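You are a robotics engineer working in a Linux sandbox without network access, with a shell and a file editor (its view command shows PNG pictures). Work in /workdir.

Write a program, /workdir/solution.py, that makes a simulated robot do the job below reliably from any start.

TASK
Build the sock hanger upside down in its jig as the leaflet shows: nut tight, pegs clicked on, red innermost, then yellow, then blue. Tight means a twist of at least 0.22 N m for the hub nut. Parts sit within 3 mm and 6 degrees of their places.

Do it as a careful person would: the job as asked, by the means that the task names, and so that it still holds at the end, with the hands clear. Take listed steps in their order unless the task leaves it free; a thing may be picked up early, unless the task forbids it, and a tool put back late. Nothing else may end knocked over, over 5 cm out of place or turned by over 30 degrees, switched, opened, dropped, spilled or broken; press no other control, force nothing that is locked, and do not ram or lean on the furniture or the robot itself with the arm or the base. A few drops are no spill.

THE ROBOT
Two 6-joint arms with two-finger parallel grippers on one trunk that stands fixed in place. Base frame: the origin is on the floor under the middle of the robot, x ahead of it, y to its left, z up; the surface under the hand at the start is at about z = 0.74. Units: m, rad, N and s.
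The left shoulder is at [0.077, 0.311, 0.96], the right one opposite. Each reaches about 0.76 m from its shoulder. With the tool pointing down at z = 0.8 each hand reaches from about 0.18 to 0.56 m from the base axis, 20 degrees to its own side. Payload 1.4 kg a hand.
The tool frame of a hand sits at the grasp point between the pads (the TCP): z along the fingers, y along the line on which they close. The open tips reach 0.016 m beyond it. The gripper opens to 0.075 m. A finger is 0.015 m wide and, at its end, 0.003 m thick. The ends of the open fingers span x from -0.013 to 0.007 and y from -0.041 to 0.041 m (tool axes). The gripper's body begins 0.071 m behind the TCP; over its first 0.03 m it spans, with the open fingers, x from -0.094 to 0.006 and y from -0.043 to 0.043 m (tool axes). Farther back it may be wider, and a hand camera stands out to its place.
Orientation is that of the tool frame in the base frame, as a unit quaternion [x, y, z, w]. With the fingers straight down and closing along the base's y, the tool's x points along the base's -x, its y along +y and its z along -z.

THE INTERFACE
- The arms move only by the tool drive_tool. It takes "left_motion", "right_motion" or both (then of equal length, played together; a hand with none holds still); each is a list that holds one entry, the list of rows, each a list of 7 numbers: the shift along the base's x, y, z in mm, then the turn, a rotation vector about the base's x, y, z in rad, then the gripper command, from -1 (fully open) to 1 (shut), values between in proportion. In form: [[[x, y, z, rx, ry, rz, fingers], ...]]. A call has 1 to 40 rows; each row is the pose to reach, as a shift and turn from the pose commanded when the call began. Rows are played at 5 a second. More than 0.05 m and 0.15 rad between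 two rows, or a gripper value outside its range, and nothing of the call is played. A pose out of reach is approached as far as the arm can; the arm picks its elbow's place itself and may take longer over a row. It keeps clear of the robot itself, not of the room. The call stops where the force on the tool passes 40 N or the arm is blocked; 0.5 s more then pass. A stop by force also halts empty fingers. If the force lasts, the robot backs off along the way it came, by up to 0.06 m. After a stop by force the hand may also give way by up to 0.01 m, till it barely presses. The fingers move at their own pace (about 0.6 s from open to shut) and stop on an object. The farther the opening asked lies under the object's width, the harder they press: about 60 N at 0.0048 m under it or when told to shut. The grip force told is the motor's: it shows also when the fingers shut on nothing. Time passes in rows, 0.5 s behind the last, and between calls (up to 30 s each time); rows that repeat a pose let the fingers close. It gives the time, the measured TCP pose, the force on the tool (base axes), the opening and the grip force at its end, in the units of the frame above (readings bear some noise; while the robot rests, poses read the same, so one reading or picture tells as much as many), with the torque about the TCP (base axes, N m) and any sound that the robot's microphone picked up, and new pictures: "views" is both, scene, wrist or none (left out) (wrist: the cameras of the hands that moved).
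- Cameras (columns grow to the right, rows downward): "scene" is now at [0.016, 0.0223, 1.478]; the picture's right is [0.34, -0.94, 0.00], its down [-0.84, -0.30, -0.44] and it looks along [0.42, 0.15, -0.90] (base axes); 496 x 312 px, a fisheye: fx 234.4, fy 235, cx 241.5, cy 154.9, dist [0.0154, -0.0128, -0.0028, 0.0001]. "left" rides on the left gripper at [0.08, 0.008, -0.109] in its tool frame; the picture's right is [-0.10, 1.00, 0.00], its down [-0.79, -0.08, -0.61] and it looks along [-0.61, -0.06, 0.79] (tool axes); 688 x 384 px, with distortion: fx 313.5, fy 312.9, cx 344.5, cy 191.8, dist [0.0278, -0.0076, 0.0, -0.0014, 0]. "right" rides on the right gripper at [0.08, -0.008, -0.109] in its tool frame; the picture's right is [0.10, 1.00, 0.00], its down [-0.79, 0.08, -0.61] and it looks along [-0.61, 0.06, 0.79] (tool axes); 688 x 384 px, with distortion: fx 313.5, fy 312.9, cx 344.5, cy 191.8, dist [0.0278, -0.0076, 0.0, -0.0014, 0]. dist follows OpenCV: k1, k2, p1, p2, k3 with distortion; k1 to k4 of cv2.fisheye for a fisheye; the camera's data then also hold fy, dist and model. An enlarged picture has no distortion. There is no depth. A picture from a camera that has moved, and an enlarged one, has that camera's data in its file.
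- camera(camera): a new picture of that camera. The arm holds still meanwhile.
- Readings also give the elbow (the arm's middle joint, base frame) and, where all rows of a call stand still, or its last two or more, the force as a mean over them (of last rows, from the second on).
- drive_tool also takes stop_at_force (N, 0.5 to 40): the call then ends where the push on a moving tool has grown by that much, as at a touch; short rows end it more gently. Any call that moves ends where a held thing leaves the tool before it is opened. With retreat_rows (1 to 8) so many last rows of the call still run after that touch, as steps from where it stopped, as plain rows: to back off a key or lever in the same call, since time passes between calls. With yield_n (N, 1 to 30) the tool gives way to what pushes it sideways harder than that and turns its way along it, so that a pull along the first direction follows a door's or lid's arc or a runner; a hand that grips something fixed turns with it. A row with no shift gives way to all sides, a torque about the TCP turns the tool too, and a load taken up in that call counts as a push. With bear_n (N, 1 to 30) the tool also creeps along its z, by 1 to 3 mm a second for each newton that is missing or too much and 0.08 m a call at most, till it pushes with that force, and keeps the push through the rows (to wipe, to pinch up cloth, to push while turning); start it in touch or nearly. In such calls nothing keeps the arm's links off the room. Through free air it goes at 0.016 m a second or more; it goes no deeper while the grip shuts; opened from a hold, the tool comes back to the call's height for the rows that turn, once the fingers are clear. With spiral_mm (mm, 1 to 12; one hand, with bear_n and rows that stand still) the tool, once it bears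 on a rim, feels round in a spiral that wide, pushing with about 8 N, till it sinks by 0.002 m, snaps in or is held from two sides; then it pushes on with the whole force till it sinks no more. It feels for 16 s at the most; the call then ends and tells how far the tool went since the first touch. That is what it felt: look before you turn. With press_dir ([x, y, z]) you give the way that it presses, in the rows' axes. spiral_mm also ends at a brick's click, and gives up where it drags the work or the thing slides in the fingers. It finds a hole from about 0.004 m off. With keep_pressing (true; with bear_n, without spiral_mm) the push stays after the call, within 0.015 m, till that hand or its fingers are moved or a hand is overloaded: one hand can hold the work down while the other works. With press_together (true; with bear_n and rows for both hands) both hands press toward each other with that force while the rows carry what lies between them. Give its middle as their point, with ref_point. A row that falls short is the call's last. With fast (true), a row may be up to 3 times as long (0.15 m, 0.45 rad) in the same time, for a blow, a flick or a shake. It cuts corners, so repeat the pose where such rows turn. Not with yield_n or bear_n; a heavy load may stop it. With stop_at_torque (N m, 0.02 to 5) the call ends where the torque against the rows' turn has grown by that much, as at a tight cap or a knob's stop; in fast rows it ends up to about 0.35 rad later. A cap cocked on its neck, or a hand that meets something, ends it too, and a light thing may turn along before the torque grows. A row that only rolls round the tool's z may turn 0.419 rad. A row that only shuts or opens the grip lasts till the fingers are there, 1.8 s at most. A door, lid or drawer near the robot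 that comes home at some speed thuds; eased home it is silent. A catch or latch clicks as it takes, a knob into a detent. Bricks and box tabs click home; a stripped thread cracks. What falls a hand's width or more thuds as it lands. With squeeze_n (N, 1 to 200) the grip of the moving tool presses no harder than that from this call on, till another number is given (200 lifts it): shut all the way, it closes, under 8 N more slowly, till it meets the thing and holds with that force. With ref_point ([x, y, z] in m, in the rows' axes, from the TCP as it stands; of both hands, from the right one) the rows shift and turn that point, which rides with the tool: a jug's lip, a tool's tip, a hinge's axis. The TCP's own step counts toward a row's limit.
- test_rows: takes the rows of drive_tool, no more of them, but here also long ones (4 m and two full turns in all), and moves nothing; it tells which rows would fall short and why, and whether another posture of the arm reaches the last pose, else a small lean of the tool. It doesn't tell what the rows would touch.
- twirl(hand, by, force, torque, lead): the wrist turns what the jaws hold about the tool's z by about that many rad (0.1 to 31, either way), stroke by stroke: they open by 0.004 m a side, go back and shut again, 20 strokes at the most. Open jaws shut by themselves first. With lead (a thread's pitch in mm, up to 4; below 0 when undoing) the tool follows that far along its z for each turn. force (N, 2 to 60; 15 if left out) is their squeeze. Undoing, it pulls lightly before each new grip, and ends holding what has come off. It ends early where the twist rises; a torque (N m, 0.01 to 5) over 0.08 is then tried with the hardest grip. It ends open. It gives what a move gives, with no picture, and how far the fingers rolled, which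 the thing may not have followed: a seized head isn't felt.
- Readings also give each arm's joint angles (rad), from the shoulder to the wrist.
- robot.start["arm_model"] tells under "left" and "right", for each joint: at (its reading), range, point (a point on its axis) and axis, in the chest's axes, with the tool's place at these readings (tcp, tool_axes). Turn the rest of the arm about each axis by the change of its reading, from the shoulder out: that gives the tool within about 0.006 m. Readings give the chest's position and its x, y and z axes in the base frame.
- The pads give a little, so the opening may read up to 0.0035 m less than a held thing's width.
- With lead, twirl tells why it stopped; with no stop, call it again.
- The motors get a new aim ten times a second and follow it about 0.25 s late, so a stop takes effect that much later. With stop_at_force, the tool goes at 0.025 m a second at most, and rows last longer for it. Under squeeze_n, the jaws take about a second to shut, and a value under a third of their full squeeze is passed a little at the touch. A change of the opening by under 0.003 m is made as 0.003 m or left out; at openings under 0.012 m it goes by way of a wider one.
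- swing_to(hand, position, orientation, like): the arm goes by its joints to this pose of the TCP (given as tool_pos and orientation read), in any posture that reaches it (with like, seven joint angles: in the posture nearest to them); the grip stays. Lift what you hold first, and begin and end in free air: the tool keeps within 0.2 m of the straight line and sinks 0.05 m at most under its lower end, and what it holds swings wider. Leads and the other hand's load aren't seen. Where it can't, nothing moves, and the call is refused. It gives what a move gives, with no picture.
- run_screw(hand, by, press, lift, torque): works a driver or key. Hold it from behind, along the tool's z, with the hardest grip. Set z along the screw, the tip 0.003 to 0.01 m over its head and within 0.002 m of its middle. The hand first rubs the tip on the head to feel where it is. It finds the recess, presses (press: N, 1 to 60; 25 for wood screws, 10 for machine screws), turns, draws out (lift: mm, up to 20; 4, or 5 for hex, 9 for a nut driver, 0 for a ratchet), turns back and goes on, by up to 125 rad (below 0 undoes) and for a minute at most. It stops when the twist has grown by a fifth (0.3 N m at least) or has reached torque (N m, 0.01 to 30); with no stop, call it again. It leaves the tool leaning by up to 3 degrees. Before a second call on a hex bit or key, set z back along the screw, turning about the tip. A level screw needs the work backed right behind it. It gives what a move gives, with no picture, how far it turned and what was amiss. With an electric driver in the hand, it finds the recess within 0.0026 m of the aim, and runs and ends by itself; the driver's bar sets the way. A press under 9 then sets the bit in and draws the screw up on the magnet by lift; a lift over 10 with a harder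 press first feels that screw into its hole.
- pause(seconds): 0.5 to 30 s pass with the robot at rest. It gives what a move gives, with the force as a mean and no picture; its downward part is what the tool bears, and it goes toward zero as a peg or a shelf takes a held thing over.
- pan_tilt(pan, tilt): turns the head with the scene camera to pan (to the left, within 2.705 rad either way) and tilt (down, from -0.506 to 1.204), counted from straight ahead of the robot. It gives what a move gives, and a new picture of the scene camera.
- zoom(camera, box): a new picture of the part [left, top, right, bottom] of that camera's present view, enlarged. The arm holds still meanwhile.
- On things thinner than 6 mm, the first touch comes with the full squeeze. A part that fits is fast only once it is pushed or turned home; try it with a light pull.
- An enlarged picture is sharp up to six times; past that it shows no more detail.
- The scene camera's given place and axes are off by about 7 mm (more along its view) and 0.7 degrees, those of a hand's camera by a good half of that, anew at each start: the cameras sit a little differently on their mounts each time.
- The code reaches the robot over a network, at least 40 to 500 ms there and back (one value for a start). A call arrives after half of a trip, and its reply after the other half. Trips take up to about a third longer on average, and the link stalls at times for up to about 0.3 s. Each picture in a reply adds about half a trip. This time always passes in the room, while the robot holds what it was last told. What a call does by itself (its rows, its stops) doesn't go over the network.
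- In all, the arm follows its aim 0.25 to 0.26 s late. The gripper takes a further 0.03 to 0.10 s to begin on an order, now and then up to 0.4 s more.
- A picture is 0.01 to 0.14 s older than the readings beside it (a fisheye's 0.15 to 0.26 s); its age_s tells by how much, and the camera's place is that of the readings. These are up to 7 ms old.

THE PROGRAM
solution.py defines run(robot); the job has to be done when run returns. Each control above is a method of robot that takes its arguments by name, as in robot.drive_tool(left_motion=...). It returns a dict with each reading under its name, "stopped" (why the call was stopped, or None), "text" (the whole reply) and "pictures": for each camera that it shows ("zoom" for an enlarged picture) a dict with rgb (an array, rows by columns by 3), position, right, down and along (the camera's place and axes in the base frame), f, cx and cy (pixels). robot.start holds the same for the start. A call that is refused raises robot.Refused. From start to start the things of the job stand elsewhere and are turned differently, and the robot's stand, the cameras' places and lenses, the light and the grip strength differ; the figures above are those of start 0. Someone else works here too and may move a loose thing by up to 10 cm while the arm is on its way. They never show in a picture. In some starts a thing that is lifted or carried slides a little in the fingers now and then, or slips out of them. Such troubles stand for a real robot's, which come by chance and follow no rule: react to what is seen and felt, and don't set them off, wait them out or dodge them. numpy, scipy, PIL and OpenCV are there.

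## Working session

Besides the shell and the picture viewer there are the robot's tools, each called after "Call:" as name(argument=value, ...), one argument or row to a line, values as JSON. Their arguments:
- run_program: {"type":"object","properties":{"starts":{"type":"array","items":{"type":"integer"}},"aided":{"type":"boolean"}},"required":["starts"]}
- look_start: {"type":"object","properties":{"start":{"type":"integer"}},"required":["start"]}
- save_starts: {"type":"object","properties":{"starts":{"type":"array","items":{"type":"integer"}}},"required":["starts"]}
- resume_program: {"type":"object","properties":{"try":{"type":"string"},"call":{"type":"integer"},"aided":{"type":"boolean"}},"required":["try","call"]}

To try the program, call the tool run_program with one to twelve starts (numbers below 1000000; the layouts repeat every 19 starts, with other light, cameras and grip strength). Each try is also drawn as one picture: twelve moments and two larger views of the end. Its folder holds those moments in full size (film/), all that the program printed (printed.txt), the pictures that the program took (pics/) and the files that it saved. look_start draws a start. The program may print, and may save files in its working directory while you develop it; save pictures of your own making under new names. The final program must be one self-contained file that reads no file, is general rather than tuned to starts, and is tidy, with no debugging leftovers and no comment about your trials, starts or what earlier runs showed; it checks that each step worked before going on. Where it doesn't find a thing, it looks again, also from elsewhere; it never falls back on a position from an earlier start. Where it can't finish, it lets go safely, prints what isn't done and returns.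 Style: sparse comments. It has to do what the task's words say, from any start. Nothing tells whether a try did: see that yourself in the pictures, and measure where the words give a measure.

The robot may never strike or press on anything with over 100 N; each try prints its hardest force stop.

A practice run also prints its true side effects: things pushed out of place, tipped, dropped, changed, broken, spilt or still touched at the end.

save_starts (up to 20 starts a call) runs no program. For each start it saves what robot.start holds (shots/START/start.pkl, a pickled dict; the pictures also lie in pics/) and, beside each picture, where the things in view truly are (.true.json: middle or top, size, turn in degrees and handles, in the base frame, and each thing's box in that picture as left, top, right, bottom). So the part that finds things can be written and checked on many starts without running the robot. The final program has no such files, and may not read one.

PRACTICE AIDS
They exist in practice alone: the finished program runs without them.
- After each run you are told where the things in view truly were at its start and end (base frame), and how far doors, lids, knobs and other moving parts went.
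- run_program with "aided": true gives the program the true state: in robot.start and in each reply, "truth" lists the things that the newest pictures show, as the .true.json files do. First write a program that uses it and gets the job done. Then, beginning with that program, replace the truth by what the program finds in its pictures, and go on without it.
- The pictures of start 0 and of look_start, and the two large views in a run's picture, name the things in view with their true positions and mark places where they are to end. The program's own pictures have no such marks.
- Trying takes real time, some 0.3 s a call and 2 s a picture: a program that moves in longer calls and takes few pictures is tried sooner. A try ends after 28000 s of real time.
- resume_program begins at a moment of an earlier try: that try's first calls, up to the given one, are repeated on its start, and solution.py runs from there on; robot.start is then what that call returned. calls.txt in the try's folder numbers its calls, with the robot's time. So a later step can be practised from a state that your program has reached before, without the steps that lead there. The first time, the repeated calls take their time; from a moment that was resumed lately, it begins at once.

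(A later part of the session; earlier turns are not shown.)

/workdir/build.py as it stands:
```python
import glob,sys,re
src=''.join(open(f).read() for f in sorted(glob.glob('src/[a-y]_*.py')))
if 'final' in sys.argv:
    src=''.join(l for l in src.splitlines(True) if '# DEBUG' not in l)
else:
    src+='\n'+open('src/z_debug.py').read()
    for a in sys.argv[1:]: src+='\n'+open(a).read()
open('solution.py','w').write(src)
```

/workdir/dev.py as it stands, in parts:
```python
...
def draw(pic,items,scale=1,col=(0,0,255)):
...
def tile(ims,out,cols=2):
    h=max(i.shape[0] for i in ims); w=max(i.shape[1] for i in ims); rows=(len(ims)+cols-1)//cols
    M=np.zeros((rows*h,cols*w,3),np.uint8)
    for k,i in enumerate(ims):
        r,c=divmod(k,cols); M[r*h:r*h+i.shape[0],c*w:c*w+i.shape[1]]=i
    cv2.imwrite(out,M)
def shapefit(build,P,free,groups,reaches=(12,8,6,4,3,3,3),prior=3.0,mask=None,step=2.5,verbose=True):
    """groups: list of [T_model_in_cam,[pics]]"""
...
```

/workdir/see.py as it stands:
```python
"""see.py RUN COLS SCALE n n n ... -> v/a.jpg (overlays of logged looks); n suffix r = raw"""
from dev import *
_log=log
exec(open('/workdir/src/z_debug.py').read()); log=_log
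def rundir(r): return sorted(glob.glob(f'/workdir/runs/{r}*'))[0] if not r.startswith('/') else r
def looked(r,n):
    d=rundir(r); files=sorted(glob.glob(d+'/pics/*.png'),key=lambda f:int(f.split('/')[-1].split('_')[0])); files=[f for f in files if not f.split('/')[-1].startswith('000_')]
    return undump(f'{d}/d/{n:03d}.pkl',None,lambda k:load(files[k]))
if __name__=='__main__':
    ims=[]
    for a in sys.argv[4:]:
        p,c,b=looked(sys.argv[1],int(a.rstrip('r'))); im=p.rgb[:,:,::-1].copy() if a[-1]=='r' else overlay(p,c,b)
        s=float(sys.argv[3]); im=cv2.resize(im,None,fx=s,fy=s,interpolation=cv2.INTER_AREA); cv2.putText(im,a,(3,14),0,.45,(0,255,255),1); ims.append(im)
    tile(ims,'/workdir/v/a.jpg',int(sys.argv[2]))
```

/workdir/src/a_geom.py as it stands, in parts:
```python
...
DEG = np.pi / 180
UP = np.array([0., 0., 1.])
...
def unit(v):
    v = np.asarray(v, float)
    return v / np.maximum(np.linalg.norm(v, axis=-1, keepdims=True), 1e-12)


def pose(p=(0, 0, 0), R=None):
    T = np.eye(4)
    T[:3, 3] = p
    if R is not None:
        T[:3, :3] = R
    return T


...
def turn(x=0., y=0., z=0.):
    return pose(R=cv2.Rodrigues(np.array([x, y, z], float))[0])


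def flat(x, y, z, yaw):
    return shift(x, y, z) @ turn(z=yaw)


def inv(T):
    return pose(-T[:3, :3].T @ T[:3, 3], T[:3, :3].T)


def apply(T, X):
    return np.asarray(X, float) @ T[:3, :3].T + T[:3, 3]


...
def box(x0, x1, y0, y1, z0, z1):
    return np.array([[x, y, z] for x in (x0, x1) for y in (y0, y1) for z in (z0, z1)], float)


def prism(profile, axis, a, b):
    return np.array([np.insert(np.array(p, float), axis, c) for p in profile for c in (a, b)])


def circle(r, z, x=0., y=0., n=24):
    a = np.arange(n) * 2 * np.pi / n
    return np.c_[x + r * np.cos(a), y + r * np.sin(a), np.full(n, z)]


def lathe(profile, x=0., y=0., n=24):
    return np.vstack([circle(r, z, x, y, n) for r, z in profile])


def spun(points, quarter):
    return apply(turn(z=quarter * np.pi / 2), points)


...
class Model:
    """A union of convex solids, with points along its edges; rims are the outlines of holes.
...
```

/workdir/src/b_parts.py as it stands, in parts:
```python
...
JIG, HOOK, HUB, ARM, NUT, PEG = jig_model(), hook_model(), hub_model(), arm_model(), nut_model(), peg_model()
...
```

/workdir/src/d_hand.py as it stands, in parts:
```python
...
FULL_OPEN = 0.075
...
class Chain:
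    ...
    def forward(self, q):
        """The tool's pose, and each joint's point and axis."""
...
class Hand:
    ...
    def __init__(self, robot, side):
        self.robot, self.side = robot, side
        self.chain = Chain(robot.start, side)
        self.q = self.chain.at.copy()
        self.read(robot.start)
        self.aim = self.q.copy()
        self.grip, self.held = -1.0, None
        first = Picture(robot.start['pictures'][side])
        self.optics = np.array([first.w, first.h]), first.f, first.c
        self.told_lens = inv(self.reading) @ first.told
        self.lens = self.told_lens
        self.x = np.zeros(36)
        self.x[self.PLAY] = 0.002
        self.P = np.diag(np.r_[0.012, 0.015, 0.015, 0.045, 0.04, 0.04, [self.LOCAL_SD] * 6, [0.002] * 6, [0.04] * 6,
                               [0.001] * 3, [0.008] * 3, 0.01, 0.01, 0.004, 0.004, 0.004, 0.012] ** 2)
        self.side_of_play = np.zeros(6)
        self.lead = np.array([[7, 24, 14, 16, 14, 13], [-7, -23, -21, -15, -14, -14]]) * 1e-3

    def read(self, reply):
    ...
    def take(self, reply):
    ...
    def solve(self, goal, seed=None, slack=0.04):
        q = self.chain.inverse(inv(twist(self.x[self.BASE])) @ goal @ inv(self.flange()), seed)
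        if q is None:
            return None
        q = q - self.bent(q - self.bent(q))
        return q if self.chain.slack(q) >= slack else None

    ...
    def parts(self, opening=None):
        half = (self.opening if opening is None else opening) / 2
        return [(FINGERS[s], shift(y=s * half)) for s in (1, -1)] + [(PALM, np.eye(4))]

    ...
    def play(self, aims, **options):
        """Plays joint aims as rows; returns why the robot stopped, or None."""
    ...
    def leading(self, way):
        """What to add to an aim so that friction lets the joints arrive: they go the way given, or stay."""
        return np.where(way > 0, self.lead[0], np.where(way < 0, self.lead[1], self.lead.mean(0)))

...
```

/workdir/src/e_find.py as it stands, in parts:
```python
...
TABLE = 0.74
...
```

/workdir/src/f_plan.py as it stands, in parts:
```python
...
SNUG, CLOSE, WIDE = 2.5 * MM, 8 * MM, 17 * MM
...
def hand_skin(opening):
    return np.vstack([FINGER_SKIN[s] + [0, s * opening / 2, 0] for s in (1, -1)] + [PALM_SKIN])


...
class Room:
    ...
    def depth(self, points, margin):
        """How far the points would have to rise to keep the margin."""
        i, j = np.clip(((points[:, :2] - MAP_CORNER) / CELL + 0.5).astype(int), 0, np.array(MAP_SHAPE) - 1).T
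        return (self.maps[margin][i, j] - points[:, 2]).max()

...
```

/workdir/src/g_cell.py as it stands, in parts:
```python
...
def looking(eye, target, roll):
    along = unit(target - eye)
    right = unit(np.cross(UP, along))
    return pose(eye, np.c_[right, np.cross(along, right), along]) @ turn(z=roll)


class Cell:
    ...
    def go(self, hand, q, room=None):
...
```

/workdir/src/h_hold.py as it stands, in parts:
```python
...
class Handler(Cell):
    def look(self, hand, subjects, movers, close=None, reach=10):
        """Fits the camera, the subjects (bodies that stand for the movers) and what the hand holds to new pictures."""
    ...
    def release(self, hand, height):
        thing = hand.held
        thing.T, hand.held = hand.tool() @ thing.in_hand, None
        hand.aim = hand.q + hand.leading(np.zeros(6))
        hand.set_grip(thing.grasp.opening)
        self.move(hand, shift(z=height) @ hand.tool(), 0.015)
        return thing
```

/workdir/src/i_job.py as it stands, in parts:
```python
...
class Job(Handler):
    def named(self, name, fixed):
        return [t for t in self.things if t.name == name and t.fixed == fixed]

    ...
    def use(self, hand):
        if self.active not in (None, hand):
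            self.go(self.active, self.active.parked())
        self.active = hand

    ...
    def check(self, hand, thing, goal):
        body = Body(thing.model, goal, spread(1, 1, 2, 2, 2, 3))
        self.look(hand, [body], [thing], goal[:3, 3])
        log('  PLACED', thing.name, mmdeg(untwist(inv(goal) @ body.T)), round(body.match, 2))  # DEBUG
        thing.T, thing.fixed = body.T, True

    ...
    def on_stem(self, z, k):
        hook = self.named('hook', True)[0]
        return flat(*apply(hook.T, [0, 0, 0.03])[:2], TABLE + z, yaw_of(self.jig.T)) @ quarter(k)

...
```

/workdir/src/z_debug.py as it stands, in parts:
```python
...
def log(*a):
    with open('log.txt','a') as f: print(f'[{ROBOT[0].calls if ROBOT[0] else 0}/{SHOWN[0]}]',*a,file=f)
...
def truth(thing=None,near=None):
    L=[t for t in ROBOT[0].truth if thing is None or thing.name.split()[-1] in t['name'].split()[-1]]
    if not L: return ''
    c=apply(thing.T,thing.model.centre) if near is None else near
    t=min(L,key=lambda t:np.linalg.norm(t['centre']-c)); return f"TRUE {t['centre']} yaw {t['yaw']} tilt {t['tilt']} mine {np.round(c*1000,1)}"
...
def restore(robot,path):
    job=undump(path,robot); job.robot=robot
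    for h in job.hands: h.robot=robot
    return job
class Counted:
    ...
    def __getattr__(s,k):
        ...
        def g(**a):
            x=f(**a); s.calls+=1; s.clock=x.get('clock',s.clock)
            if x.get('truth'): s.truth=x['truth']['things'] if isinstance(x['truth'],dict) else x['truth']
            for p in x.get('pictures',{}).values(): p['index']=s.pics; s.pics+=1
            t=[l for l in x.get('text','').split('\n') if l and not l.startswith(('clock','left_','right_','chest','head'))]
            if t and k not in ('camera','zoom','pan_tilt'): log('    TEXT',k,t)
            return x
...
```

```bash
cd /workdir && sed -i "s/'chest','head'))\]/'chest','head','left joints','right joints'))]/" src/z_debug.py; grep -v "joints allow" runs/018_start11/log.txt | head -24; cut -c1-330 runs/018_start11/trace.txt | sed -n '12,24p'; ls runs/018_start11/pics | head -3
```

```text
[52/0] MOUNT hub right place 0 0 heights 0.03 0.048 grasp [ -2.1   -2.1   21.11 -63.5  153.31   8.36] t 58.9
[55/0]   look [-1.54  0.61  2.01 -0.19  0.   -0.39] 0.67/265 0.68/219 0 [ 0.62 -0.67  0.25  0.04  0.   -0.43]
[55/1]   hover miss [ 0.72  2.11  3.07 -0.46  0.23 -0.29]
[59/1]   at grasp [-0.59 -0.13 -0.46  0.12 -0.12 -0.16] 3
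[60/1]   look [-0.48 -0.06  0.16 -0.07 -0.17 -0.06] 0.76/274 0.66/174 0 [ 0.14 -0.46  0.18 -0.02 -0.    0.08]
[61/2]   gripped 62.0 [ 1.19  0.    0.09 -0.    0.22  0.  ] moved [-0.94 -0.86 -0.16  0.3  -0.23  0.08]
[64/2]   look [ 0.2  -0.34  0.25  0.09 -0.07 -0.08] 0.48/31 0.76/348 0.77/274 9 [ 0.61 -0.43  0.01  0.01  0.02  0.52]
[64/3]     held [-0.2  -0.56  0.56 -0.11  0.15  0.13] sd [0.26 0.27 0.3  0.37 0.38 0.33]
[66/3]   aim [ 1.53  0.05  1.91  0.    0.08 -0.33] -> [ 0.01 -0.05  1.48 -0.09  0.51  0.15] 1
[68/3]   look [ 0.51 -0.75  0.03  0.11  0.1  -0.06] 0.68/72 0.77/720 0.78/906 0 [-0.11 -0.47 -0.07  0.02  0.01 -0.05]
[68/5]     held [-0.23 -0.13  0.36  0.04 -0.06 -0.06] sd [0.06 0.07 0.08 0.11 0.1  0.09]
[76/5]   aim [-1.08  0.39  1.11 -0.12  0.52  0.21] -> [-0.08  0.18 -0.04 -0.32  0.07  0.18] 8
[76/5]   aim [-0.08  0.18 -0.04 -0.32  0.07  0.18] -> [-0.08  0.18 -0.04 -0.32  0.07  0.18] 0
[78/5]   look [-0.15  0.06  0.38  0.01 -0.04  0.02] 0.66/66 0.76/711 0.78/917 0 [-0.05 -0.01 -0.01 -0.01  0.01  0.22]
[78/7]     held [-0.01 -0.01  0.01 -0.03  0.02 -0.01] sd [0.07 0.07 0.08 0.11 0.1  0.09]
[79/7]   aim [ 0.36  0.3  -0.2  -0.36  0.1   0.13] -> [-0.27  0.1  -0.24 -0.42  0.26  0.57] 1
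[80/7]   sunk [-0.27  0.67 30.43 -0.67  0.39  0.46] [-5.3 -3.8  3.4]
[81/7]   lowered [-0.11  1.04 30.04  1.45  0.22  0.35] [-2.4 -2.8 12.7]
[85/7]   look [-0.14 -0.03 -0.3   0.09 -0.03  0.04] 0.18/884 0.70/727 9 [ 1.33 -0.72 -1.7  -2.61 -1.65 -1.1 ]
[85/9]   PLACED hub [ 1.33 -0.72 -1.7  -2.61 -1.65 -1.1 ] 0.18
[85/9] SAVED hub call 85 sim 183.3 real 78 cpu 10
[87/9]   look [-0.13 -0.04 -0.29  0.09 -0.03  0.03] 0.18/902 0.72/716 9 [ 0.55 -0.33 -0.22  0.36 -0.38  0.38]
[87/11]   PLACED hub [ 0.55 -0.33 -0.22  0.36 -0.38  0.38] 0.18
[87/11] TRUE [0.412, -0.016, 0.851] yaw -50.0 tilt 62 mine [410.5 -13.6 829. ]
{"call": 69, "side": "right", "aims": [[0.6752, 0.6791, 1.2993, 0.9842, 1.7655, 0.7725], [0.6752, 0.6791, 1.2993, 0.9842, 1.7687, 0.7689], [0.6752, 0.6791, 1.2993, 0.9842, 1.7687, 0.7689], [0.6752, 0.6791, 1.2993, 0.9842, 1.7526, 0.7867]], "n": 4, "q0": [0.6749, 0.6802, 1.3038, 0.9839, 1.7469, 0.7923], "q": [0.6738, 0.6803, 1.30
{"call": 70, "side": "right", "aims": [[0.6741, 0.6792, 1.2992, 0.9842, 1.7368, 0.8017], [0.6741, 0.6792, 1.2992, 0.9842, 1.7335, 0.8052], [0.6741, 0.6792, 1.2992, 0.9842, 1.7335, 0.8052], [0.6741, 0.6792, 1.2992, 0.9842, 1.7497, 0.7874]], "n": 4, "q0": [0.6738, 0.6803, 1.3037, 0.9839, 1.7525, 0.7851], "q": [0.6751, 0.68, 1.3037
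{"call": 71, "side": "right", "aims": [[0.6755, 0.6789, 1.2992, 0.9846, 1.7655, 0.7741], [0.6755, 0.6789, 1.2992, 0.9846, 1.7687, 0.7708], [0.6755, 0.6789, 1.2992, 0.9846, 1.7687, 0.7708], [0.6755, 0.6789, 1.2992, 0.9846, 1.7527, 0.7874]], "n": 4, "q0": [0.6751, 0.68, 1.3037, 0.9844, 1.7487, 0.791], "q": [0.6741, 0.68, 1.3036, 0
{"call": 72, "side": "right", "aims": [[0.6744, 0.6992, 1.2991, 0.9843, 1.7372, 0.8005], [0.6744, 0.7036, 1.2991, 0.9843, 1.7341, 0.8038], [0.6744, 0.7036, 1.2991, 0.9843, 1.7341, 0.8038], [0.6744, 0.6813, 1.2991, 0.9843, 1.7499, 0.7874]], "n": 4, "q0": [0.6741, 0.68, 1.3036, 0.9841, 1.7538, 0.7843], "q": [0.6742, 0.6805, 1.3039
{"call": 73, "side": "right", "aims": [[0.6746, 0.6795, 1.2994, 0.9995, 1.7641, 0.806], [0.6746, 0.6795, 1.2994, 1.0026, 1.7672, 0.8092], [0.6746, 0.6795, 1.2994, 1.0026, 1.7672, 0.8092], [0.6746, 0.6795, 1.2994, 0.9874, 1.752, 0.7935]], "n": 4, "q0": [0.6742, 0.6805, 1.3039, 0.9837, 1.7455, 0.7895], "q": [0.6748, 0.6803, 1.3036
{"call": 74, "side": "right", "aims": [[0.6751, 0.6792, 1.2991, 0.9737, 1.7655, 0.8074], [0.6751, 0.6792, 1.2991, 0.9707, 1.7687, 0.8108], [0.6751, 0.6792, 1.2991, 0.9707, 1.7687, 0.8108], [0.6751, 0.6792, 1.2991, 0.9858, 1.7524, 0.7936]], "n": 4, "q0": [0.6748, 0.6803, 1.3036, 0.9926, 1.7494, 0.791], "q": [0.675, 0.68, 1.3037, 
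{"call": 75, "side": "right", "aims": [[0.6753, 0.7014, 1.2992, 0.9847, 1.7405, 0.7771], [0.6753, 0.7064, 1.2992, 0.9847, 1.7377, 0.7741], [0.6753, 0.7064, 1.2992, 0.9847, 1.7377, 0.7741], [0.6753, 0.6813, 1.2992, 0.9847, 1.7515, 0.7888]], "n": 4, "q0": [0.675, 0.68, 1.3037, 0.9845, 1.7529, 0.7981], "q": [0.6768, 0.6829, 1.3044,
{"call": 76, "side": "right", "aims": [[0.6772, 0.6818, 1.2998, 0.984, 1.7676, 0.7882], [0.6772, 0.6818, 1.2998, 0.984, 1.7708, 0.7882], [0.6772, 0.6818, 1.2998, 0.984, 1.7708, 0.7882], [0.6772, 0.6818, 1.2998, 0.984, 1.7549, 0.7882]], "n": 4, "q0": [0.6768, 0.6829, 1.3044, 0.9838, 1.7511, 0.7889], "q": [0.6769, 0.6827, 1.3043, 
{"call": 79, "side": "right", "aims": [[0.6772, 0.6817, 1.2998, 0.9842, 1.7389, 0.7725], [0.6772, 0.6817, 1.2998, 0.9842, 1.7357, 0.769], [0.6772, 0.6817, 1.2998, 0.9842, 1.7357, 0.769], [0.6772, 0.6817, 1.2998, 0.9842, 1.7518, 0.7867]], "n": 4, "q0": [0.6769, 0.6827, 1.3043, 0.9839, 1.7541, 0.7908], "q": [0.6761, 0.6827, 1.3044
{"call": 80, "side": "right", "aims": [[0.6765, 0.7107, 1.2999, 0.9841, 1.749, 0.7834], [0.6765, 0.7164, 1.2999, 0.9841, 1.749, 0.7834], [0.6765, 0.722, 1.2999, 0.9841, 1.749, 0.7834], [0.6765, 0.722, 1.2999, 0.9841, 1.749, 0.7834]], "n": 6, "q0": [0.6761, 0.6827, 1.3044, 0.9839, 1.7487, 0.784], "q": [0.6762, 0.6878, 1.3037, 0.9
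{"call": 81, "side": "right", "aims": [[0.6788, 0.7244, 1.4168, 0.8453, 1.7733, 0.8106], [0.6789, 0.7254, 1.4213, 0.8392, 1.7737, 0.811], [0.6789, 0.7254, 1.4213, 0.8392, 1.7737, 0.811], [0.6789, 0.7031, 1.4026, 0.8544, 1.7576, 0.7932]], "n": 11, "q0": [0.6762, 0.6878, 1.3037, 0.9842, 1.7488, 0.7848], "q": [0.6769, 0.6495, 1.371
{"call": 82, "side": "right", "aims": [[0.6772, 0.6484, 1.3674, 0.9176, 1.7513, 0.7868], [0.6772, 0.6484, 1.3674, 0.9176, 1.7513, 0.7868]], "n": 2, "q0": [0.6769, 0.6495, 1.3719, 0.9174, 1.7509, 0.7874], "q": [0.6763, 0.6876, 1.3891, 0.8717, 1.7512, 0.7874], "f": [0.5, 0.2, 2.0], "tq": [-0.06, 0.07, 0.07], "grip": -1.0, "op": 0.
{"call": 83, "side": "right", "aims": [[0.6765, 0.6366, 1.2804, 1.0, 1.7516, 0.7866], [0.6765, 0.6349, 1.2729, 1.0093, 1.7516, 0.7866], [0.6765, 0.6349, 1.2729, 1.0093, 1.7516, 0.7866], [0.6765, 0.6573, 1.2916, 0.9941, 1.7516, 0.7866]], "n": 8, "q0": [0.6763, 0.6876, 1.3891, 0.8717, 1.7512, 0.7874], "q": [0.6771, 0.6876, 1.3546,
068_zoom.json
068_zoom.png
073_right.json
```

```bash
cd /workdir && python3 - <<'E'
s=open('src/z_debug.py').read()
s=s.replace("p['index']=s.pics; s.pics+=1\n","p['index']=s.pics; s.pics+=1; open('npics','w').write(str(s.pics))\n")
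open('src/z_debug.py','w').write(s)
s=open('see.py').read()
s=s.replace("files=[f for f in files if not f.split('/')[-1].startswith('000_')]","files=files[-int(open(d+'/npics').read()):]")
open('see.py','w').write(s)
E
echo 13 > runs/018_start11/npics; python3 see.py 018 2 1 3 6 7 7r
```

```text
(no output)
```

View /workdir/v/a.jpg

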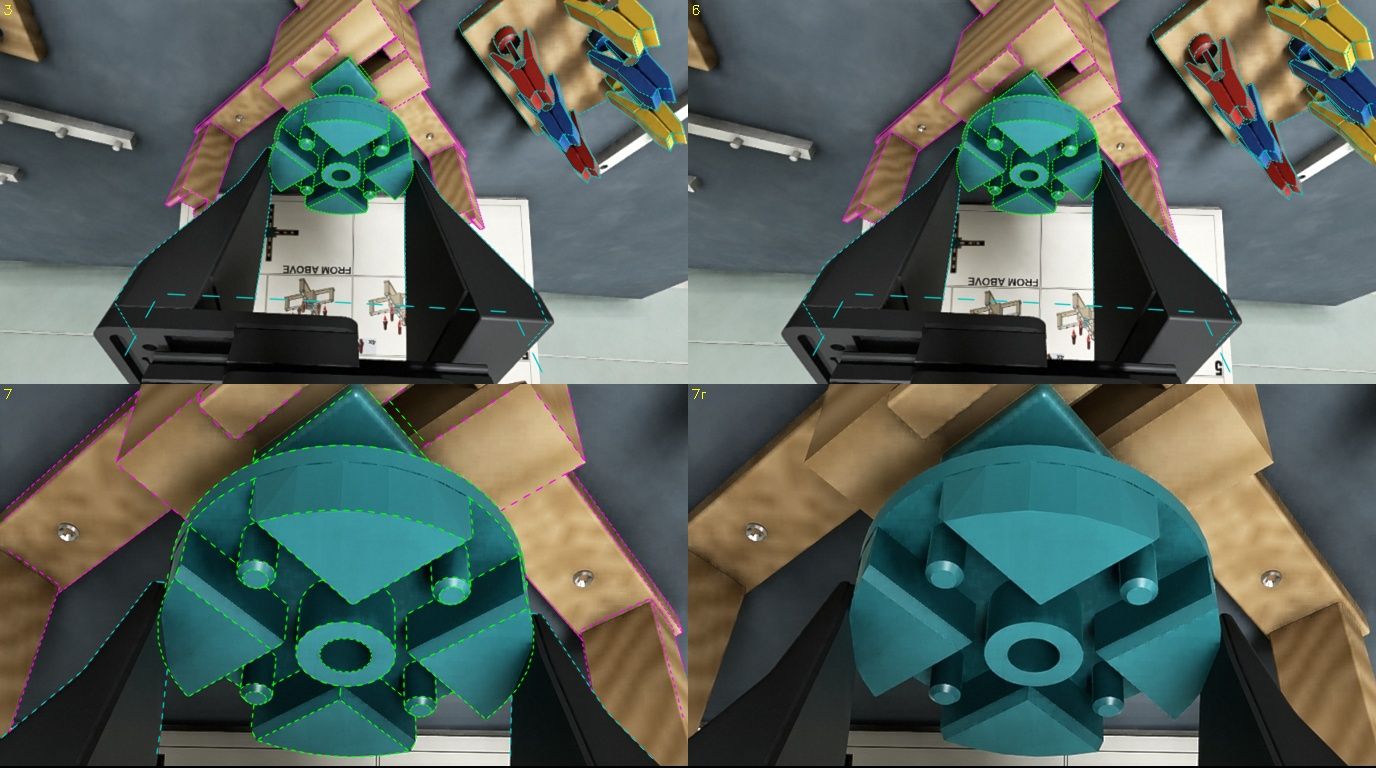

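```bash
cd /workdir && python3 - <<'E'
s=open('src/d_hand.py').read()
s=s.replace('''                self.aim = self.q.copy()
                return reply['stopped'] or 'out of reach'
        return None
''','''                self.rest_here()
                return reply['stopped'] or 'out of reach'
        return None

    def rest_here(self):
        """A stop leaves the robot with an aim of its own; this gives it a known one again."""
        self.aim = np.clip(self.q, self.chain.low + 0.01, self.chain.high - 0.01)
        T = self.chain.forward(self.aim)[0]
        try:
            self.take(self.robot.swing_to(hand=self.side, position=T[:3, 3].tolist(), like=np.insert(self.aim, 2, 0).tolist(),
                                          orientation=Rotation.from_matrix(T[:3, :3]).as_quat().tolist()))
        except self.robot.Refused:
            log('swing refused')  # DEBUG
            pass
''')
open('src/d_hand.py','w').write(s)
s=open('src/h_hold.py').read()
s=s.replace("        hand.aim = hand.q + hand.leading(np.zeros(6))\n","        hand.play([hand.q + hand.leading(np.zeros(6))] * 2)\n")
open('src/h_hold.py','w').write(s)
E
cat > t/r.py <<'E'
def run(robot):
    j=restore(Counted(robot,80),'/workdir/runs/017_start11/state_hub.pkl')
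    hub=j.named('hub',True)[0]; hook=j.named('hook',True)[0]
    for h in j.hands:
        h.rest_here(); h.lead=np.array([[7, 24, 14, 16, 14, 13], [-7, -23, -21, -15, -14, -14]]) * 1e-3
    for h in j.hands[::-1]:
        j.use(h)
        room, points, options = j.room(), hand_skin(FULL_OPEN), []
        target = j.jig.T[:3, 3] + 0.085 * UP
        home = np.arctan2(*(h.chain.points[0] - target)[1::-1])
        for far, side, rise, roll in product((0.17,0.21,0.27), np.arange(-1.2,1.3,.4), (0.5,0.75,1.0,1.25), (0, -0.4, 0.4)):
            eye = apply(pose(target) @ turn(z=home + side) @ turn(y=-rise), [far, 0, 0])
            tool = looking(eye, target, roll) @ turn(x=-0.12) @ inv(h.lens)
            q = h.solve(tool, slack=0.1) if room.depth(apply(tool, points), WIDE) < -0.003 else None
            if q is not None and abs(q[4] - np.pi / 2) < 1.0: options.append(q)
        chosen=options[:1]
        while len(chosen)<9: chosen.append(max(options, key=lambda q: min(np.linalg.norm(q - c) for c in chosen)))
        chosen.sort(key=lambda q:q[4])
        for q in chosen:
            j.go(h,q); log('miss',(h.q-q)*1000)
            j.check(h,hub,j.on_stem(0.082,0)); log(truth(hub))
E
python3 build.py t/r.py
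```

```text
(no output)
```

Call:
resume_program(
  try="017_start11",
  call=80,
  aided=true,
)

```text
start 11: the program ran to its end; ended at 289 s after 57 calls; force stops 0; side effects: none; picture: runs/019_start11/film.png
truly, at the start (base frame, m): hanger hook middle [0.272, 0.231, 0.751], turned -15.0 degrees; hanger hub middle [0.268, -0.206, 0.747], turned 33.0 degrees; hanger arm middle [0.381, 0.5, 0.75], turned -154.0 degrees; hanger arm middle [0.499, -0.308, 0.75], turned 71.0 degrees; hanger arm middle [0.472, 0.264, 0.75], turned 163.0 degrees; hanger arm middle [0.558, -0.466, 0.75], turned 71.0 degrees; hub nut middle [0.277, 0.006, 0.75], turned 48.0 degrees; hanger peg middle [0.466, 0.152, 0.791], turned -43.0 degrees; hanger peg middle [0.398, -0.31, 0.791], turned -20.0 degrees; hanger peg middle [0.37, -0.254, 0.791], turned -20.0 degrees; hanger peg middle [0.406, 0.088, 0.791], turned -43.0 degrees; hanger peg middle [0.341, -0.337, 0.791], turned -20.0 degrees; hanger peg middle [0.403, 0.151, 0.791], turned -43.0 degrees; hanger peg middle [0.383, -0.352, 0.791], turned -20.0 degrees; hanger peg middle [0.373, 0.118, 0.791], turned -43.0 degrees; hanger peg middle [0.413, -0.269, 0.791], turned -20.0 degrees
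truly, at the end (base frame, m): hanger hook middle [0.408, -0.021, 0.803], turned -49.0 degrees; hanger hub middle [0.409, -0.021, 0.83], turned -50.0 degrees; hanger arm middle [0.381, 0.5, 0.75], turned -154.0 degrees; hanger arm middle [0.499, -0.308, 0.75], turned 71.0 degrees; hanger arm middle [0.472, 0.264, 0.75], turned 163.0 degrees; hanger arm middle [0.558, -0.466, 0.75], turned 71.0 degrees; hub nut middle [0.277, 0.006, 0.75], turned 48.0 degrees; hanger peg middle [0.466, 0.152, 0.791], turned -43.0 degrees; hanger peg middle [0.398, -0.31, 0.791], turned -20.0 degrees; hanger peg middle [0.37, -0.254, 0.791], turned -20.0 degrees; hanger peg middle [0.406, 0.088, 0.791], turned -43.0 degrees; hanger peg middle [0.341, -0.337, 0.791], turned -20.0 degrees; hanger peg middle [0.403, 0.151, 0.791], turned -43.0 degrees; hanger peg middle [0.383, -0.352, 0.791], turned -20.0 degrees; hanger peg middle [0.373, 0.118, 0.791], turned -43.0 degrees; hanger peg middle [0.413, -0.269, 0.791], turned -20.0 degrees
```

```bash
cd /workdir; grep -v PLACED runs/019_start11/log.txt | cut -c1-170
```

```text
[83/0] miss [ 2.55  7.29 -2.76 -0.67  7.17 12.75]
[85/0]   look [-0.72  0.27 -0.86  0.2   0.01 -0.01] 0.57/424 0.78/965 9 [ 2.05  2.56 -0.47 -0.05  1.38  0.99]
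[85/2] TRUE [0.409, -0.021, 0.83] yaw -50.0 tilt 0 mine [412.7 -11.9 828.8]
[86/2] miss [-1.8   6.27 -3.54  1.05  0.01 -8.6 ]
[88/2]   look [-0.15  0.36 -0.41  0.06 -0.25 -0.02] 0.66/438 0.77/951 1 [ 4.73 -0.19  1.46  0.61  0.15 -0.05]
[88/4] TRUE [0.409, -0.021, 0.83] yaw -50.0 tilt 0 mine [412.2 -15.7 830.7]
[89/4] miss [-1.92 -0.01 -2.84  2.98 -0.9  -6.72]
[91/4]   look [ 0.56  0.21  0.15 -0.14  0.06  0.09] 0.77/784 0.73/1125 1 [ 2.62  0.56  5.9  -0.06  0.18  0.21]
[91/6] TRUE [0.409, -0.021, 0.83] yaw -50.0 tilt 0 mine [411.5 -13.5 835.1]
[92/6] miss [-2.56  0.19 -4.7   4.44  0.97  8.2 ]
[94/6]   look [-0.61  0.24  0.54 -0.11 -0.18 -0.01] 0.78/760 0.77/1105 1 [ 5.15 -1.13  5.16 -0.3   0.06  0.26]
[94/8] TRUE [0.409, -0.021, 0.83] yaw -50.0 tilt 0 mine [411.8 -16.5 834.4]
[95/8] miss [-0.39 11.08 -7.57  3.61 -4.19  9.43]
[97/8]   look [-0.81 -0.17  1.02  0.01  0.15  0.05] 0.77/619 0.75/1077 1 [5.7  1.19 5.79 0.08 0.26 0.22]
[97/10] TRUE [0.409, -0.021, 0.83] yaw -50.0 tilt 0 mine [413.9 -15.5 835. ]
[98/10] miss [-0.81 -5.13  1.71  1.68  1.33 -4.01]
[100/10]   look [-0.57 -0.09 -0.13 -0.02  0.1  -0.09] 0.75/447 0.79/787 1 [ 3.83 -2.01  2.35  0.4   0.05  0.17]
[100/12] TRUE [0.409, -0.021, 0.83] yaw -50.0 tilt 0 mine [410.2 -16.1 831.6]
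[101/12] miss [ 3.3   4.5   2.13  0.14  2.56 -2.64]
[103/12]   look [-0.45  0.12 -0.19  0.05  0.14 -0.07] 0.78/579 0.78/960 1 [-0.03 -1.81  2.97  0.    0.1   0.3 ]
[103/14] TRUE [0.409, -0.021, 0.83] yaw -50.0 tilt 0 mine [407.9 -13.  832.2]
[104/14] miss [-2.65 -4.49  8.89 -3.44 -2.1   3.83]
[106/14]   look [-0.3  -0.21  0.43  0.11 -0.06  0.03] 0.78/530 0.80/1059 1 [ 2.02 -2.45  4.47 -0.01  0.06  0.2 ]
[106/16] TRUE [0.409, -0.021, 0.83] yaw -50.0 tilt 0 mine [408.8 -15.  833.7]
[107/16] miss [-1.24  2.03 -1.1  -2.98 -2.49 -3.87]
[109/16]   look [ 0.09 -0.54 -0.36  0.15  0.01 -0.09] 0.81/562 0.79/877 1 [-1.25  0.03  3.06 -0.01  0.16  0.31]
[109/18] TRUE [0.409, -0.021, 0.83] yaw -50.0 tilt 0 mine [408.5 -10.9 832.3]
[111/18] miss [-1.74 -3.56  3.32 -6.18  5.48  2.33]
[113/18]   look [ 1.03  1.   -0.44  0.14  0.03  0.34] 0.75/478 0.78/899 1 [ 1.81  5.77  2.59 -0.24  0.05  0.03]
[113/20] TRUE [0.409, -0.021, 0.83] yaw -50.0 tilt 0 mine [414.9  -9.5 831.8]
[114/20] miss [-0.08  6.55 -1.52 14.95  2.99 -3.29]
[116/20]   look [-0.09 -0.08 -0.04  0.08  0.07 -0.1 ] 0.76/477 0.80/1066 1 [-0.2   5.11  2.95 -0.14  0.07  0.18]
[116/22] TRUE [0.409, -0.021, 0.83] yaw -50.0 tilt 0 mine [413.1  -8.4 832.2]
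[117/22] miss [ -1.32   3.62 -11.7    5.77  -0.18  -8.27]
[119/22]   look [ 0.86  1.02  1.12 -0.17  0.08  0.02] 0.76/570 0.83/960 1 [ 3.5  -0.19  6.68 -0.12  0.    0.18]
[119/24] TRUE [0.409, -0.021, 0.83] yaw -50.0 tilt 0 mine [411.4 -14.6 835.9]
[120/24] miss [-1.16 12.18 -3.21  3.17  0.15  4.33]
[122/24]   look [ 0.28  0.15  0.08 -0.01  0.05  0.09] 0.74/533 0.80/890 1 [-0.58  3.14  4.37  0.05  0.15  0.13]
[122/26] TRUE [0.409, -0.021, 0.83] yaw -50.0 tilt 0 mine [411.3  -9.4 833.6]
[123/26] miss [ 1.44  7.14  0.16  1.83  0.07 -5.34]
[125/26]   look [0.19 0.35 0.49 0.01 0.09 0.09] 0.79/531 0.79/965 1 [-0.03 -0.43  4.27 -0.07  0.11  0.11]
[125/28] TRUE [0.409, -0.021, 0.83] yaw -50.0 tilt 0 mine [409.  -12.1 833.5]
[126/28] miss [-1.08 -1.37 -0.91 -0.44 -0.98 -0.77]
[128/28]   look [ 0.51  0.1   0.02 -0.11 -0.05  0.05] 0.75/666 0.76/921 1 [1.02 0.19 5.44 0.   0.48 0.26]
[128/30] TRUE [0.409, -0.021, 0.83] yaw -50.0 tilt 0 mine [410.1 -12.6 834.7]
[129/30] miss [-1.13 -4.77 -2.63 -3.31 -4.83  2.69]
[131/30]   look [-0.57  0.35  0.56 -0.1   0.02 -0.02] 0.77/706 0.73/982 1 [2.5  3.07 5.62 0.17 0.47 0.14]
[131/32] TRUE [0.409, -0.021, 0.83] yaw -50.0 tilt 0 mine [413.3 -11.8 834.9]
[132/32] miss [-1.07 -4.52  1.01  6.08 -3.38 -2.37]
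[134/32]   look [-0.26 -0.43  0.27  0.09 -0.21  0.05] 0.76/349 0.80/858 1 [-1.12  1.28  2.96  0.2  -0.25  0.2 ]
[134/34] TRUE [0.409, -0.021, 0.83] yaw -50.0 tilt 0 mine [409.5 -10.2 832.2]
[135/34] miss [-0.53  3.15 -1.54 -1.83 -7.35 -4.7 ]
[137/34]   look [ 0.12 -0.43  0.63  0.05  0.05  0.09] 0.78/459 0.75/873 1 [ 2.79 -2.99  2.82  0.07  0.09  0.28]
[137/36] TRUE [0.409, -0.021, 0.83] yaw -50.0 tilt 0 mine [408.8 -15.9 832.1]
```

```bash
cd /workdir && cat > bundle.py <<'E'
from see import *
def jig_s(P):
    g=lambda k:P[k]
    L,w,t,bx,by,H,sy,cy,cz,sx,fz,lx,ly,lz,r0,r1,pw,fl,rt,ri,rc,rz=[P[k] for k in 'L w t bx by H sy cy cz sx fz lx ly lz r0 r1 pw fl rt ri rc rz'.split()]
    solids = [box(-L, L, -w, w, 0, t), box(-w, w, -L, L, 0, t), box(-bx, bx, -by, by, 0, t)]
    for q in (0, 2):
        cheek = prism([(sy, t), (by, t), (by, H), (cy, H), (sy, cz)], 0, -bx, bx)
        solids += [spun(s, q) for s in (cheek, box(sx, bx, -sy, sy, t, fz), box(-lx, lx, ly, by, H, lz))]
    rail = np.array([(ri, fl), (pw, fl), (pw, rt), (rc, rt), (ri, rz)])
    for q in range(4):
        solids.append(spun(box(r0, r1, -pw, pw, t, fl), q))
        solids += [spun(prism(rail * [s, 1], 0, r0, r1), q) for s in (1, -1)]
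    return solids
PJ=dict(L=175,w=15.8,t=8,bx=38,by=30,H=77,sy=4.15,cy=6.4,cz=73.7,sx=28.8,fz=73.8,lx=12,ly=20.1,lz=81.3,r0=150.1,r1=170,pw=13.95,fl=85.5,rt=94,ri=8.1,rc=10.4,rz=89.9)
def hub_s(P):
    R,b,h,cw,cw2,ch,br,hr,pr,pp,ph,pr2,ph2=[P[k] for k in 'R b h cw cw2 ch br hr pr pp ph pr2 ph2'.split()]
    def sector(w, z):
        a = np.linspace(np.arcsin(w / R), np.arccos(w / R), 7)
        return np.r_[np.c_[R * np.cos(a), R * np.sin(a), np.full(7, z)], [[w, w, z]]]
    solids = [lathe([(R, 0), (R, b)], n=48), lathe([(br, b), (br, P['bh'])])]
    for q in range(4):
        solids.append(spun(np.vstack([sector(cw, b), sector(cw, ch), sector(cw2, h)]), q))
        solids.append(spun(lathe([(pr, b), (pr, ph), (pr2, ph2)], pp, 0, 12), q))
    return solids,[(circle(hr,P['bh']),UP)]
PH=dict(R=32,b=4,h=15,cw=7.55,cw2=9,ch=13,br=8.6,hr=4.5,pr=3.1,pp=22,ph=12.8,pr2=2.05,ph2=14,bh=15)
if __name__=='__main__':
    G=[]
    for n in range(1,37,2):
        p,c,b=looked('019',n); p2,_,_=looked('019',n+1)
        J=[x for x in b if x.parts[0][0] is JIG][0].parts[0][1]
        G.append([inv(c)@J,[p,p2]])
    def build(P):
        T=flat(P['hx'],P['hy'],P['hz'],P['hyaw']*DEG); s,r=hub_s(P)
        stem=lathe([(P['sr'],80),(P['sr'],P['st']-1),(P['sr2'],P['st'])],P['kx'],P['ky'],16)
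        return jig_s(P)+[apply(T,x) for x in s]+[stem],[(apply(T,x),n) for x,n in r]
    P={**PJ,**PH,'hx':1.5,'hy':0,'hz':82,'hyaw':0,'sr':4,'sr2':3.1,'st':111,'kx':1.5,'ky':0}
    free=[k for k in P if k not in ('L','r1')]
    P=shapefit(build,P,free,G,reaches=(9,6,4,3,3),prior=1.0,mask=notdark,step=3)
    M=Model(*build(P)); tile([draw(G[k][1][1],[(M,G[k][0])]) for k in (0,3,7,12)],'v/a.jpg')
E
time python3 bundle.py
```

```text
w=15.88(0.02) t=8.27(0.06) bx=38.05(0.02) by=30.06(0.02) H=77.13(0.07) sy=4.16(0.05) cy=6.48(0.03) cz=73.93(0.21) sx=28.88(0.09) fz=73.86(0.09) lx=11.51(0.06) ly=20.10(0.50) lz=82.26(0.13) r0=150.47(0.05) pw=13.82(0.02) fl=85.61(0.09) rt=94.08(0.08) ri=8.09(0.07) rc=10.35(0.06) rz=89.98(0.24) R=31.93(0.02) b=4.20(0.04) h=15.27(0.04) cw=7.64(0.02) cw2=8.93(0.01) ch=13.17(0.08) br=8.61(0.02) hr=4.57(0.03) pr=3.00(0.03) pp=22.05(0.02) ph=12.80(0.50) pr2=3.06(0.02) ph2=13.26(0.04) bh=15.24(0.04) hx=1.39(0.02) hy=1.22(0.02) hz=81.91(0.08) hyaw=0.20(0.02) sr=3.99(0.02) sr2=3.00(0.03) st=110.09(0.08) kx=1.15(0.03) ky=0.61(0.03)
fit [0.89, 0.91, 0.86, 0.89, 0.88, 0.92, 0.86, 0.91, 0.89, 0.9, 0.91, 0.86, 0.91, 0.9, 0.91, 0.85, 0.89, 0.9] med 0.22786160695111646
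real	0m22.889s
user	0m18.819s
sys	0m3.990s
```

View /workdir/v/a.jpg

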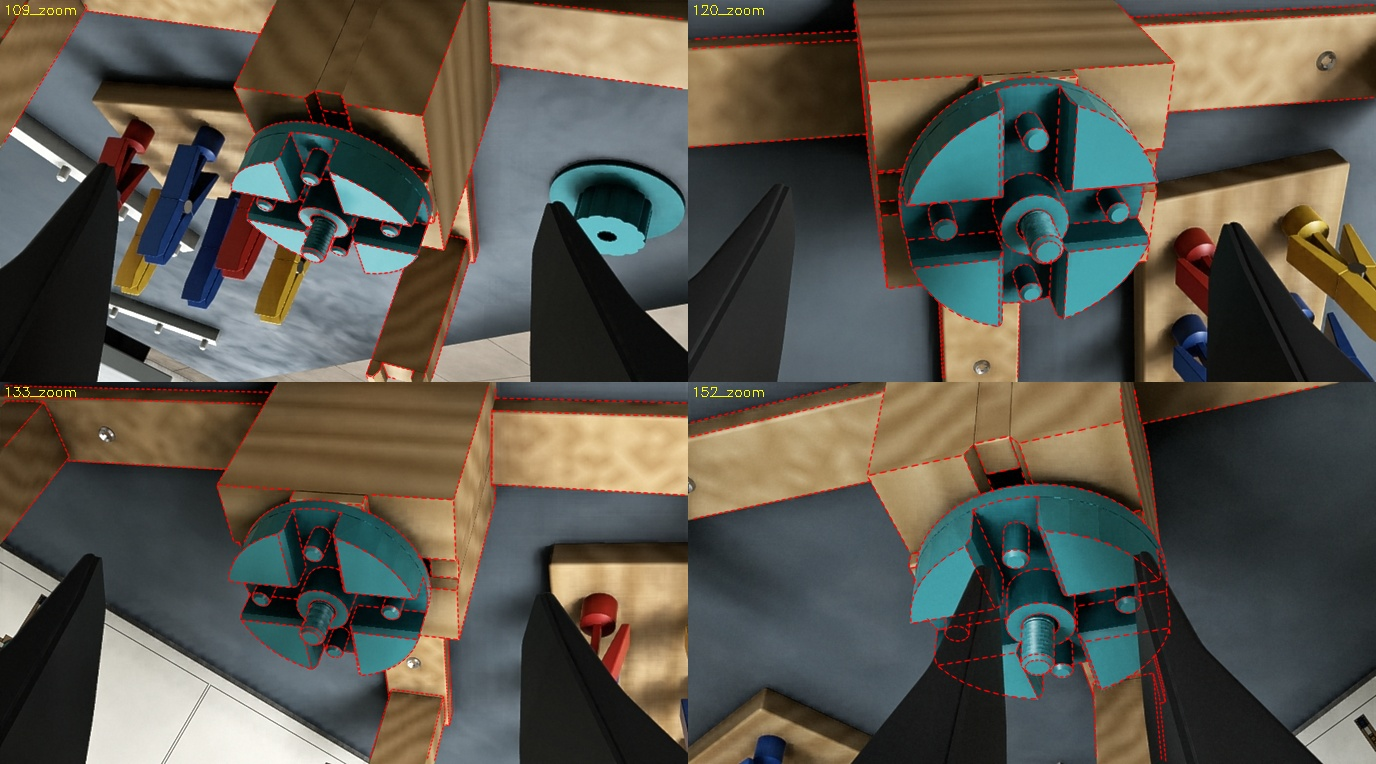

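```bash
cd /workdir && cat > t/r.py <<'E'
def run(robot):
    j=restore(Counted(robot,34),'/workdir/runs/016_start11/state_cal.pkl')
    L,R=j.hands
    near=lambda name,p: min(j.named(name,False),key=lambda t:np.linalg.norm(t.T[:2,3]-p))
    for h,thing,z in ((L,near('hook',[0,0]),.01),(L,near('arm',[.47,.26]),.01),(L,near('rack',[.42,.14]),.05),(R,near('nut',[0,0]),.01),(R,near('rack',[.38,-.3]),.05)):
        j.use(h)
        room, points, options = j.room(), hand_skin(FULL_OPEN), []
        target = apply(thing.T,thing.model.centre); target[2]=TABLE+z
        for far, side, rise, roll in product((0.18,0.22), np.arange(0,6.28,.4), (0.55,0.8,1.05,1.3), (0, -0.4, 0.4)):
            eye = apply(pose(target) @ turn(z=side) @ turn(y=-rise), [far, 0, 0])
            tool = looking(eye, target, roll) @ turn(x=-0.2) @ inv(h.lens)
            q = h.solve(tool, slack=0.1) if room.depth(apply(tool, points), WIDE) < -0.003 else None
            if q is not None and abs(q[4] - np.pi / 2) < 0.9 and abs(q[5])<2.0 and tool[0,3]>.22: options.append((q,unit(eye-target)))
        chosen=options[:1]
        while len(chosen)<6: chosen.append(max(options, key=lambda q: min(np.linalg.norm(q[1] - c[1]) for c in chosen)))
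        chosen.sort(key=lambda q:q[0][5])
        for q,_ in chosen:
            try: j.go(h,q)
            except Trouble: continue
            j.look(h,[],[],target); log('VIEW',thing.name,np.round(thing.T,4).tolist())
E
python3 build.py t/r.py
```

```text
(no output)
```

Call:
resume_program(
  try="016_start11",
  call=34,
)

```text
start 11: the program ran to its end; ended at 260 s after 92 calls; force stops 0; side effects: none; picture: runs/020_start11/film.png
truly, at the start (base frame, m): hanger hook middle [0.272, 0.231, 0.751], turned -15.0 degrees; hanger hub middle [0.268, -0.206, 0.747], turned 33.0 degrees; hanger arm middle [0.381, 0.5, 0.75], turned -154.0 degrees; hanger arm middle [0.499, -0.308, 0.75], turned 71.0 degrees; hanger arm middle [0.472, 0.264, 0.75], turned 163.0 degrees; hanger arm middle [0.558, -0.466, 0.75], turned 71.0 degrees; hub nut middle [0.277, 0.006, 0.75], turned 48.0 degrees; hanger peg middle [0.466, 0.152, 0.791], turned -43.0 degrees; hanger peg middle [0.398, -0.31, 0.791], turned -20.0 degrees; hanger peg middle [0.37, -0.254, 0.791], turned -20.0 degrees; hanger peg middle [0.406, 0.088, 0.791], turned -43.0 degrees; hanger peg middle [0.341, -0.337, 0.791], turned -20.0 degrees; hanger peg middle [0.403, 0.151, 0.791], turned -43.0 degrees; hanger peg middle [0.383, -0.352, 0.791], turned -20.0 degrees; hanger peg middle [0.373, 0.118, 0.791], turned -43.0 degrees; hanger peg middle [0.413, -0.269, 0.791], turned -20.0 degrees
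truly, at the end (base frame, m): hanger hook middle [0.272, 0.231, 0.751], turned -15.0 degrees; hanger hub middle [0.268, -0.206, 0.747], turned 33.0 degrees; hanger arm middle [0.381, 0.5, 0.75], turned -154.0 degrees; hanger arm middle [0.499, -0.308, 0.75], turned 71.0 degrees; hanger arm middle [0.472, 0.264, 0.75], turned 163.0 degrees; hanger arm middle [0.558, -0.466, 0.75], turned 71.0 degrees; hub nut middle [0.277, 0.006, 0.75], turned 48.0 degrees; hanger peg middle [0.466, 0.152, 0.791], turned -43.0 degrees; hanger peg middle [0.398, -0.31, 0.791], turned -20.0 degrees; hanger peg middle [0.37, -0.254, 0.791], turned -20.0 degrees; hanger peg middle [0.406, 0.088, 0.791], turned -43.0 degrees; hanger peg middle [0.341, -0.337, 0.791], turned -20.0 degrees; hanger peg middle [0.403, 0.151, 0.791], turned -43.0 degrees; hanger peg middle [0.383, -0.352, 0.791], turned -20.0 degrees; hanger peg middle [0.373, 0.118, 0.791], turned -43.0 degrees; hanger peg middle [0.413, -0.269, 0.791], turned -20.0 degrees
```

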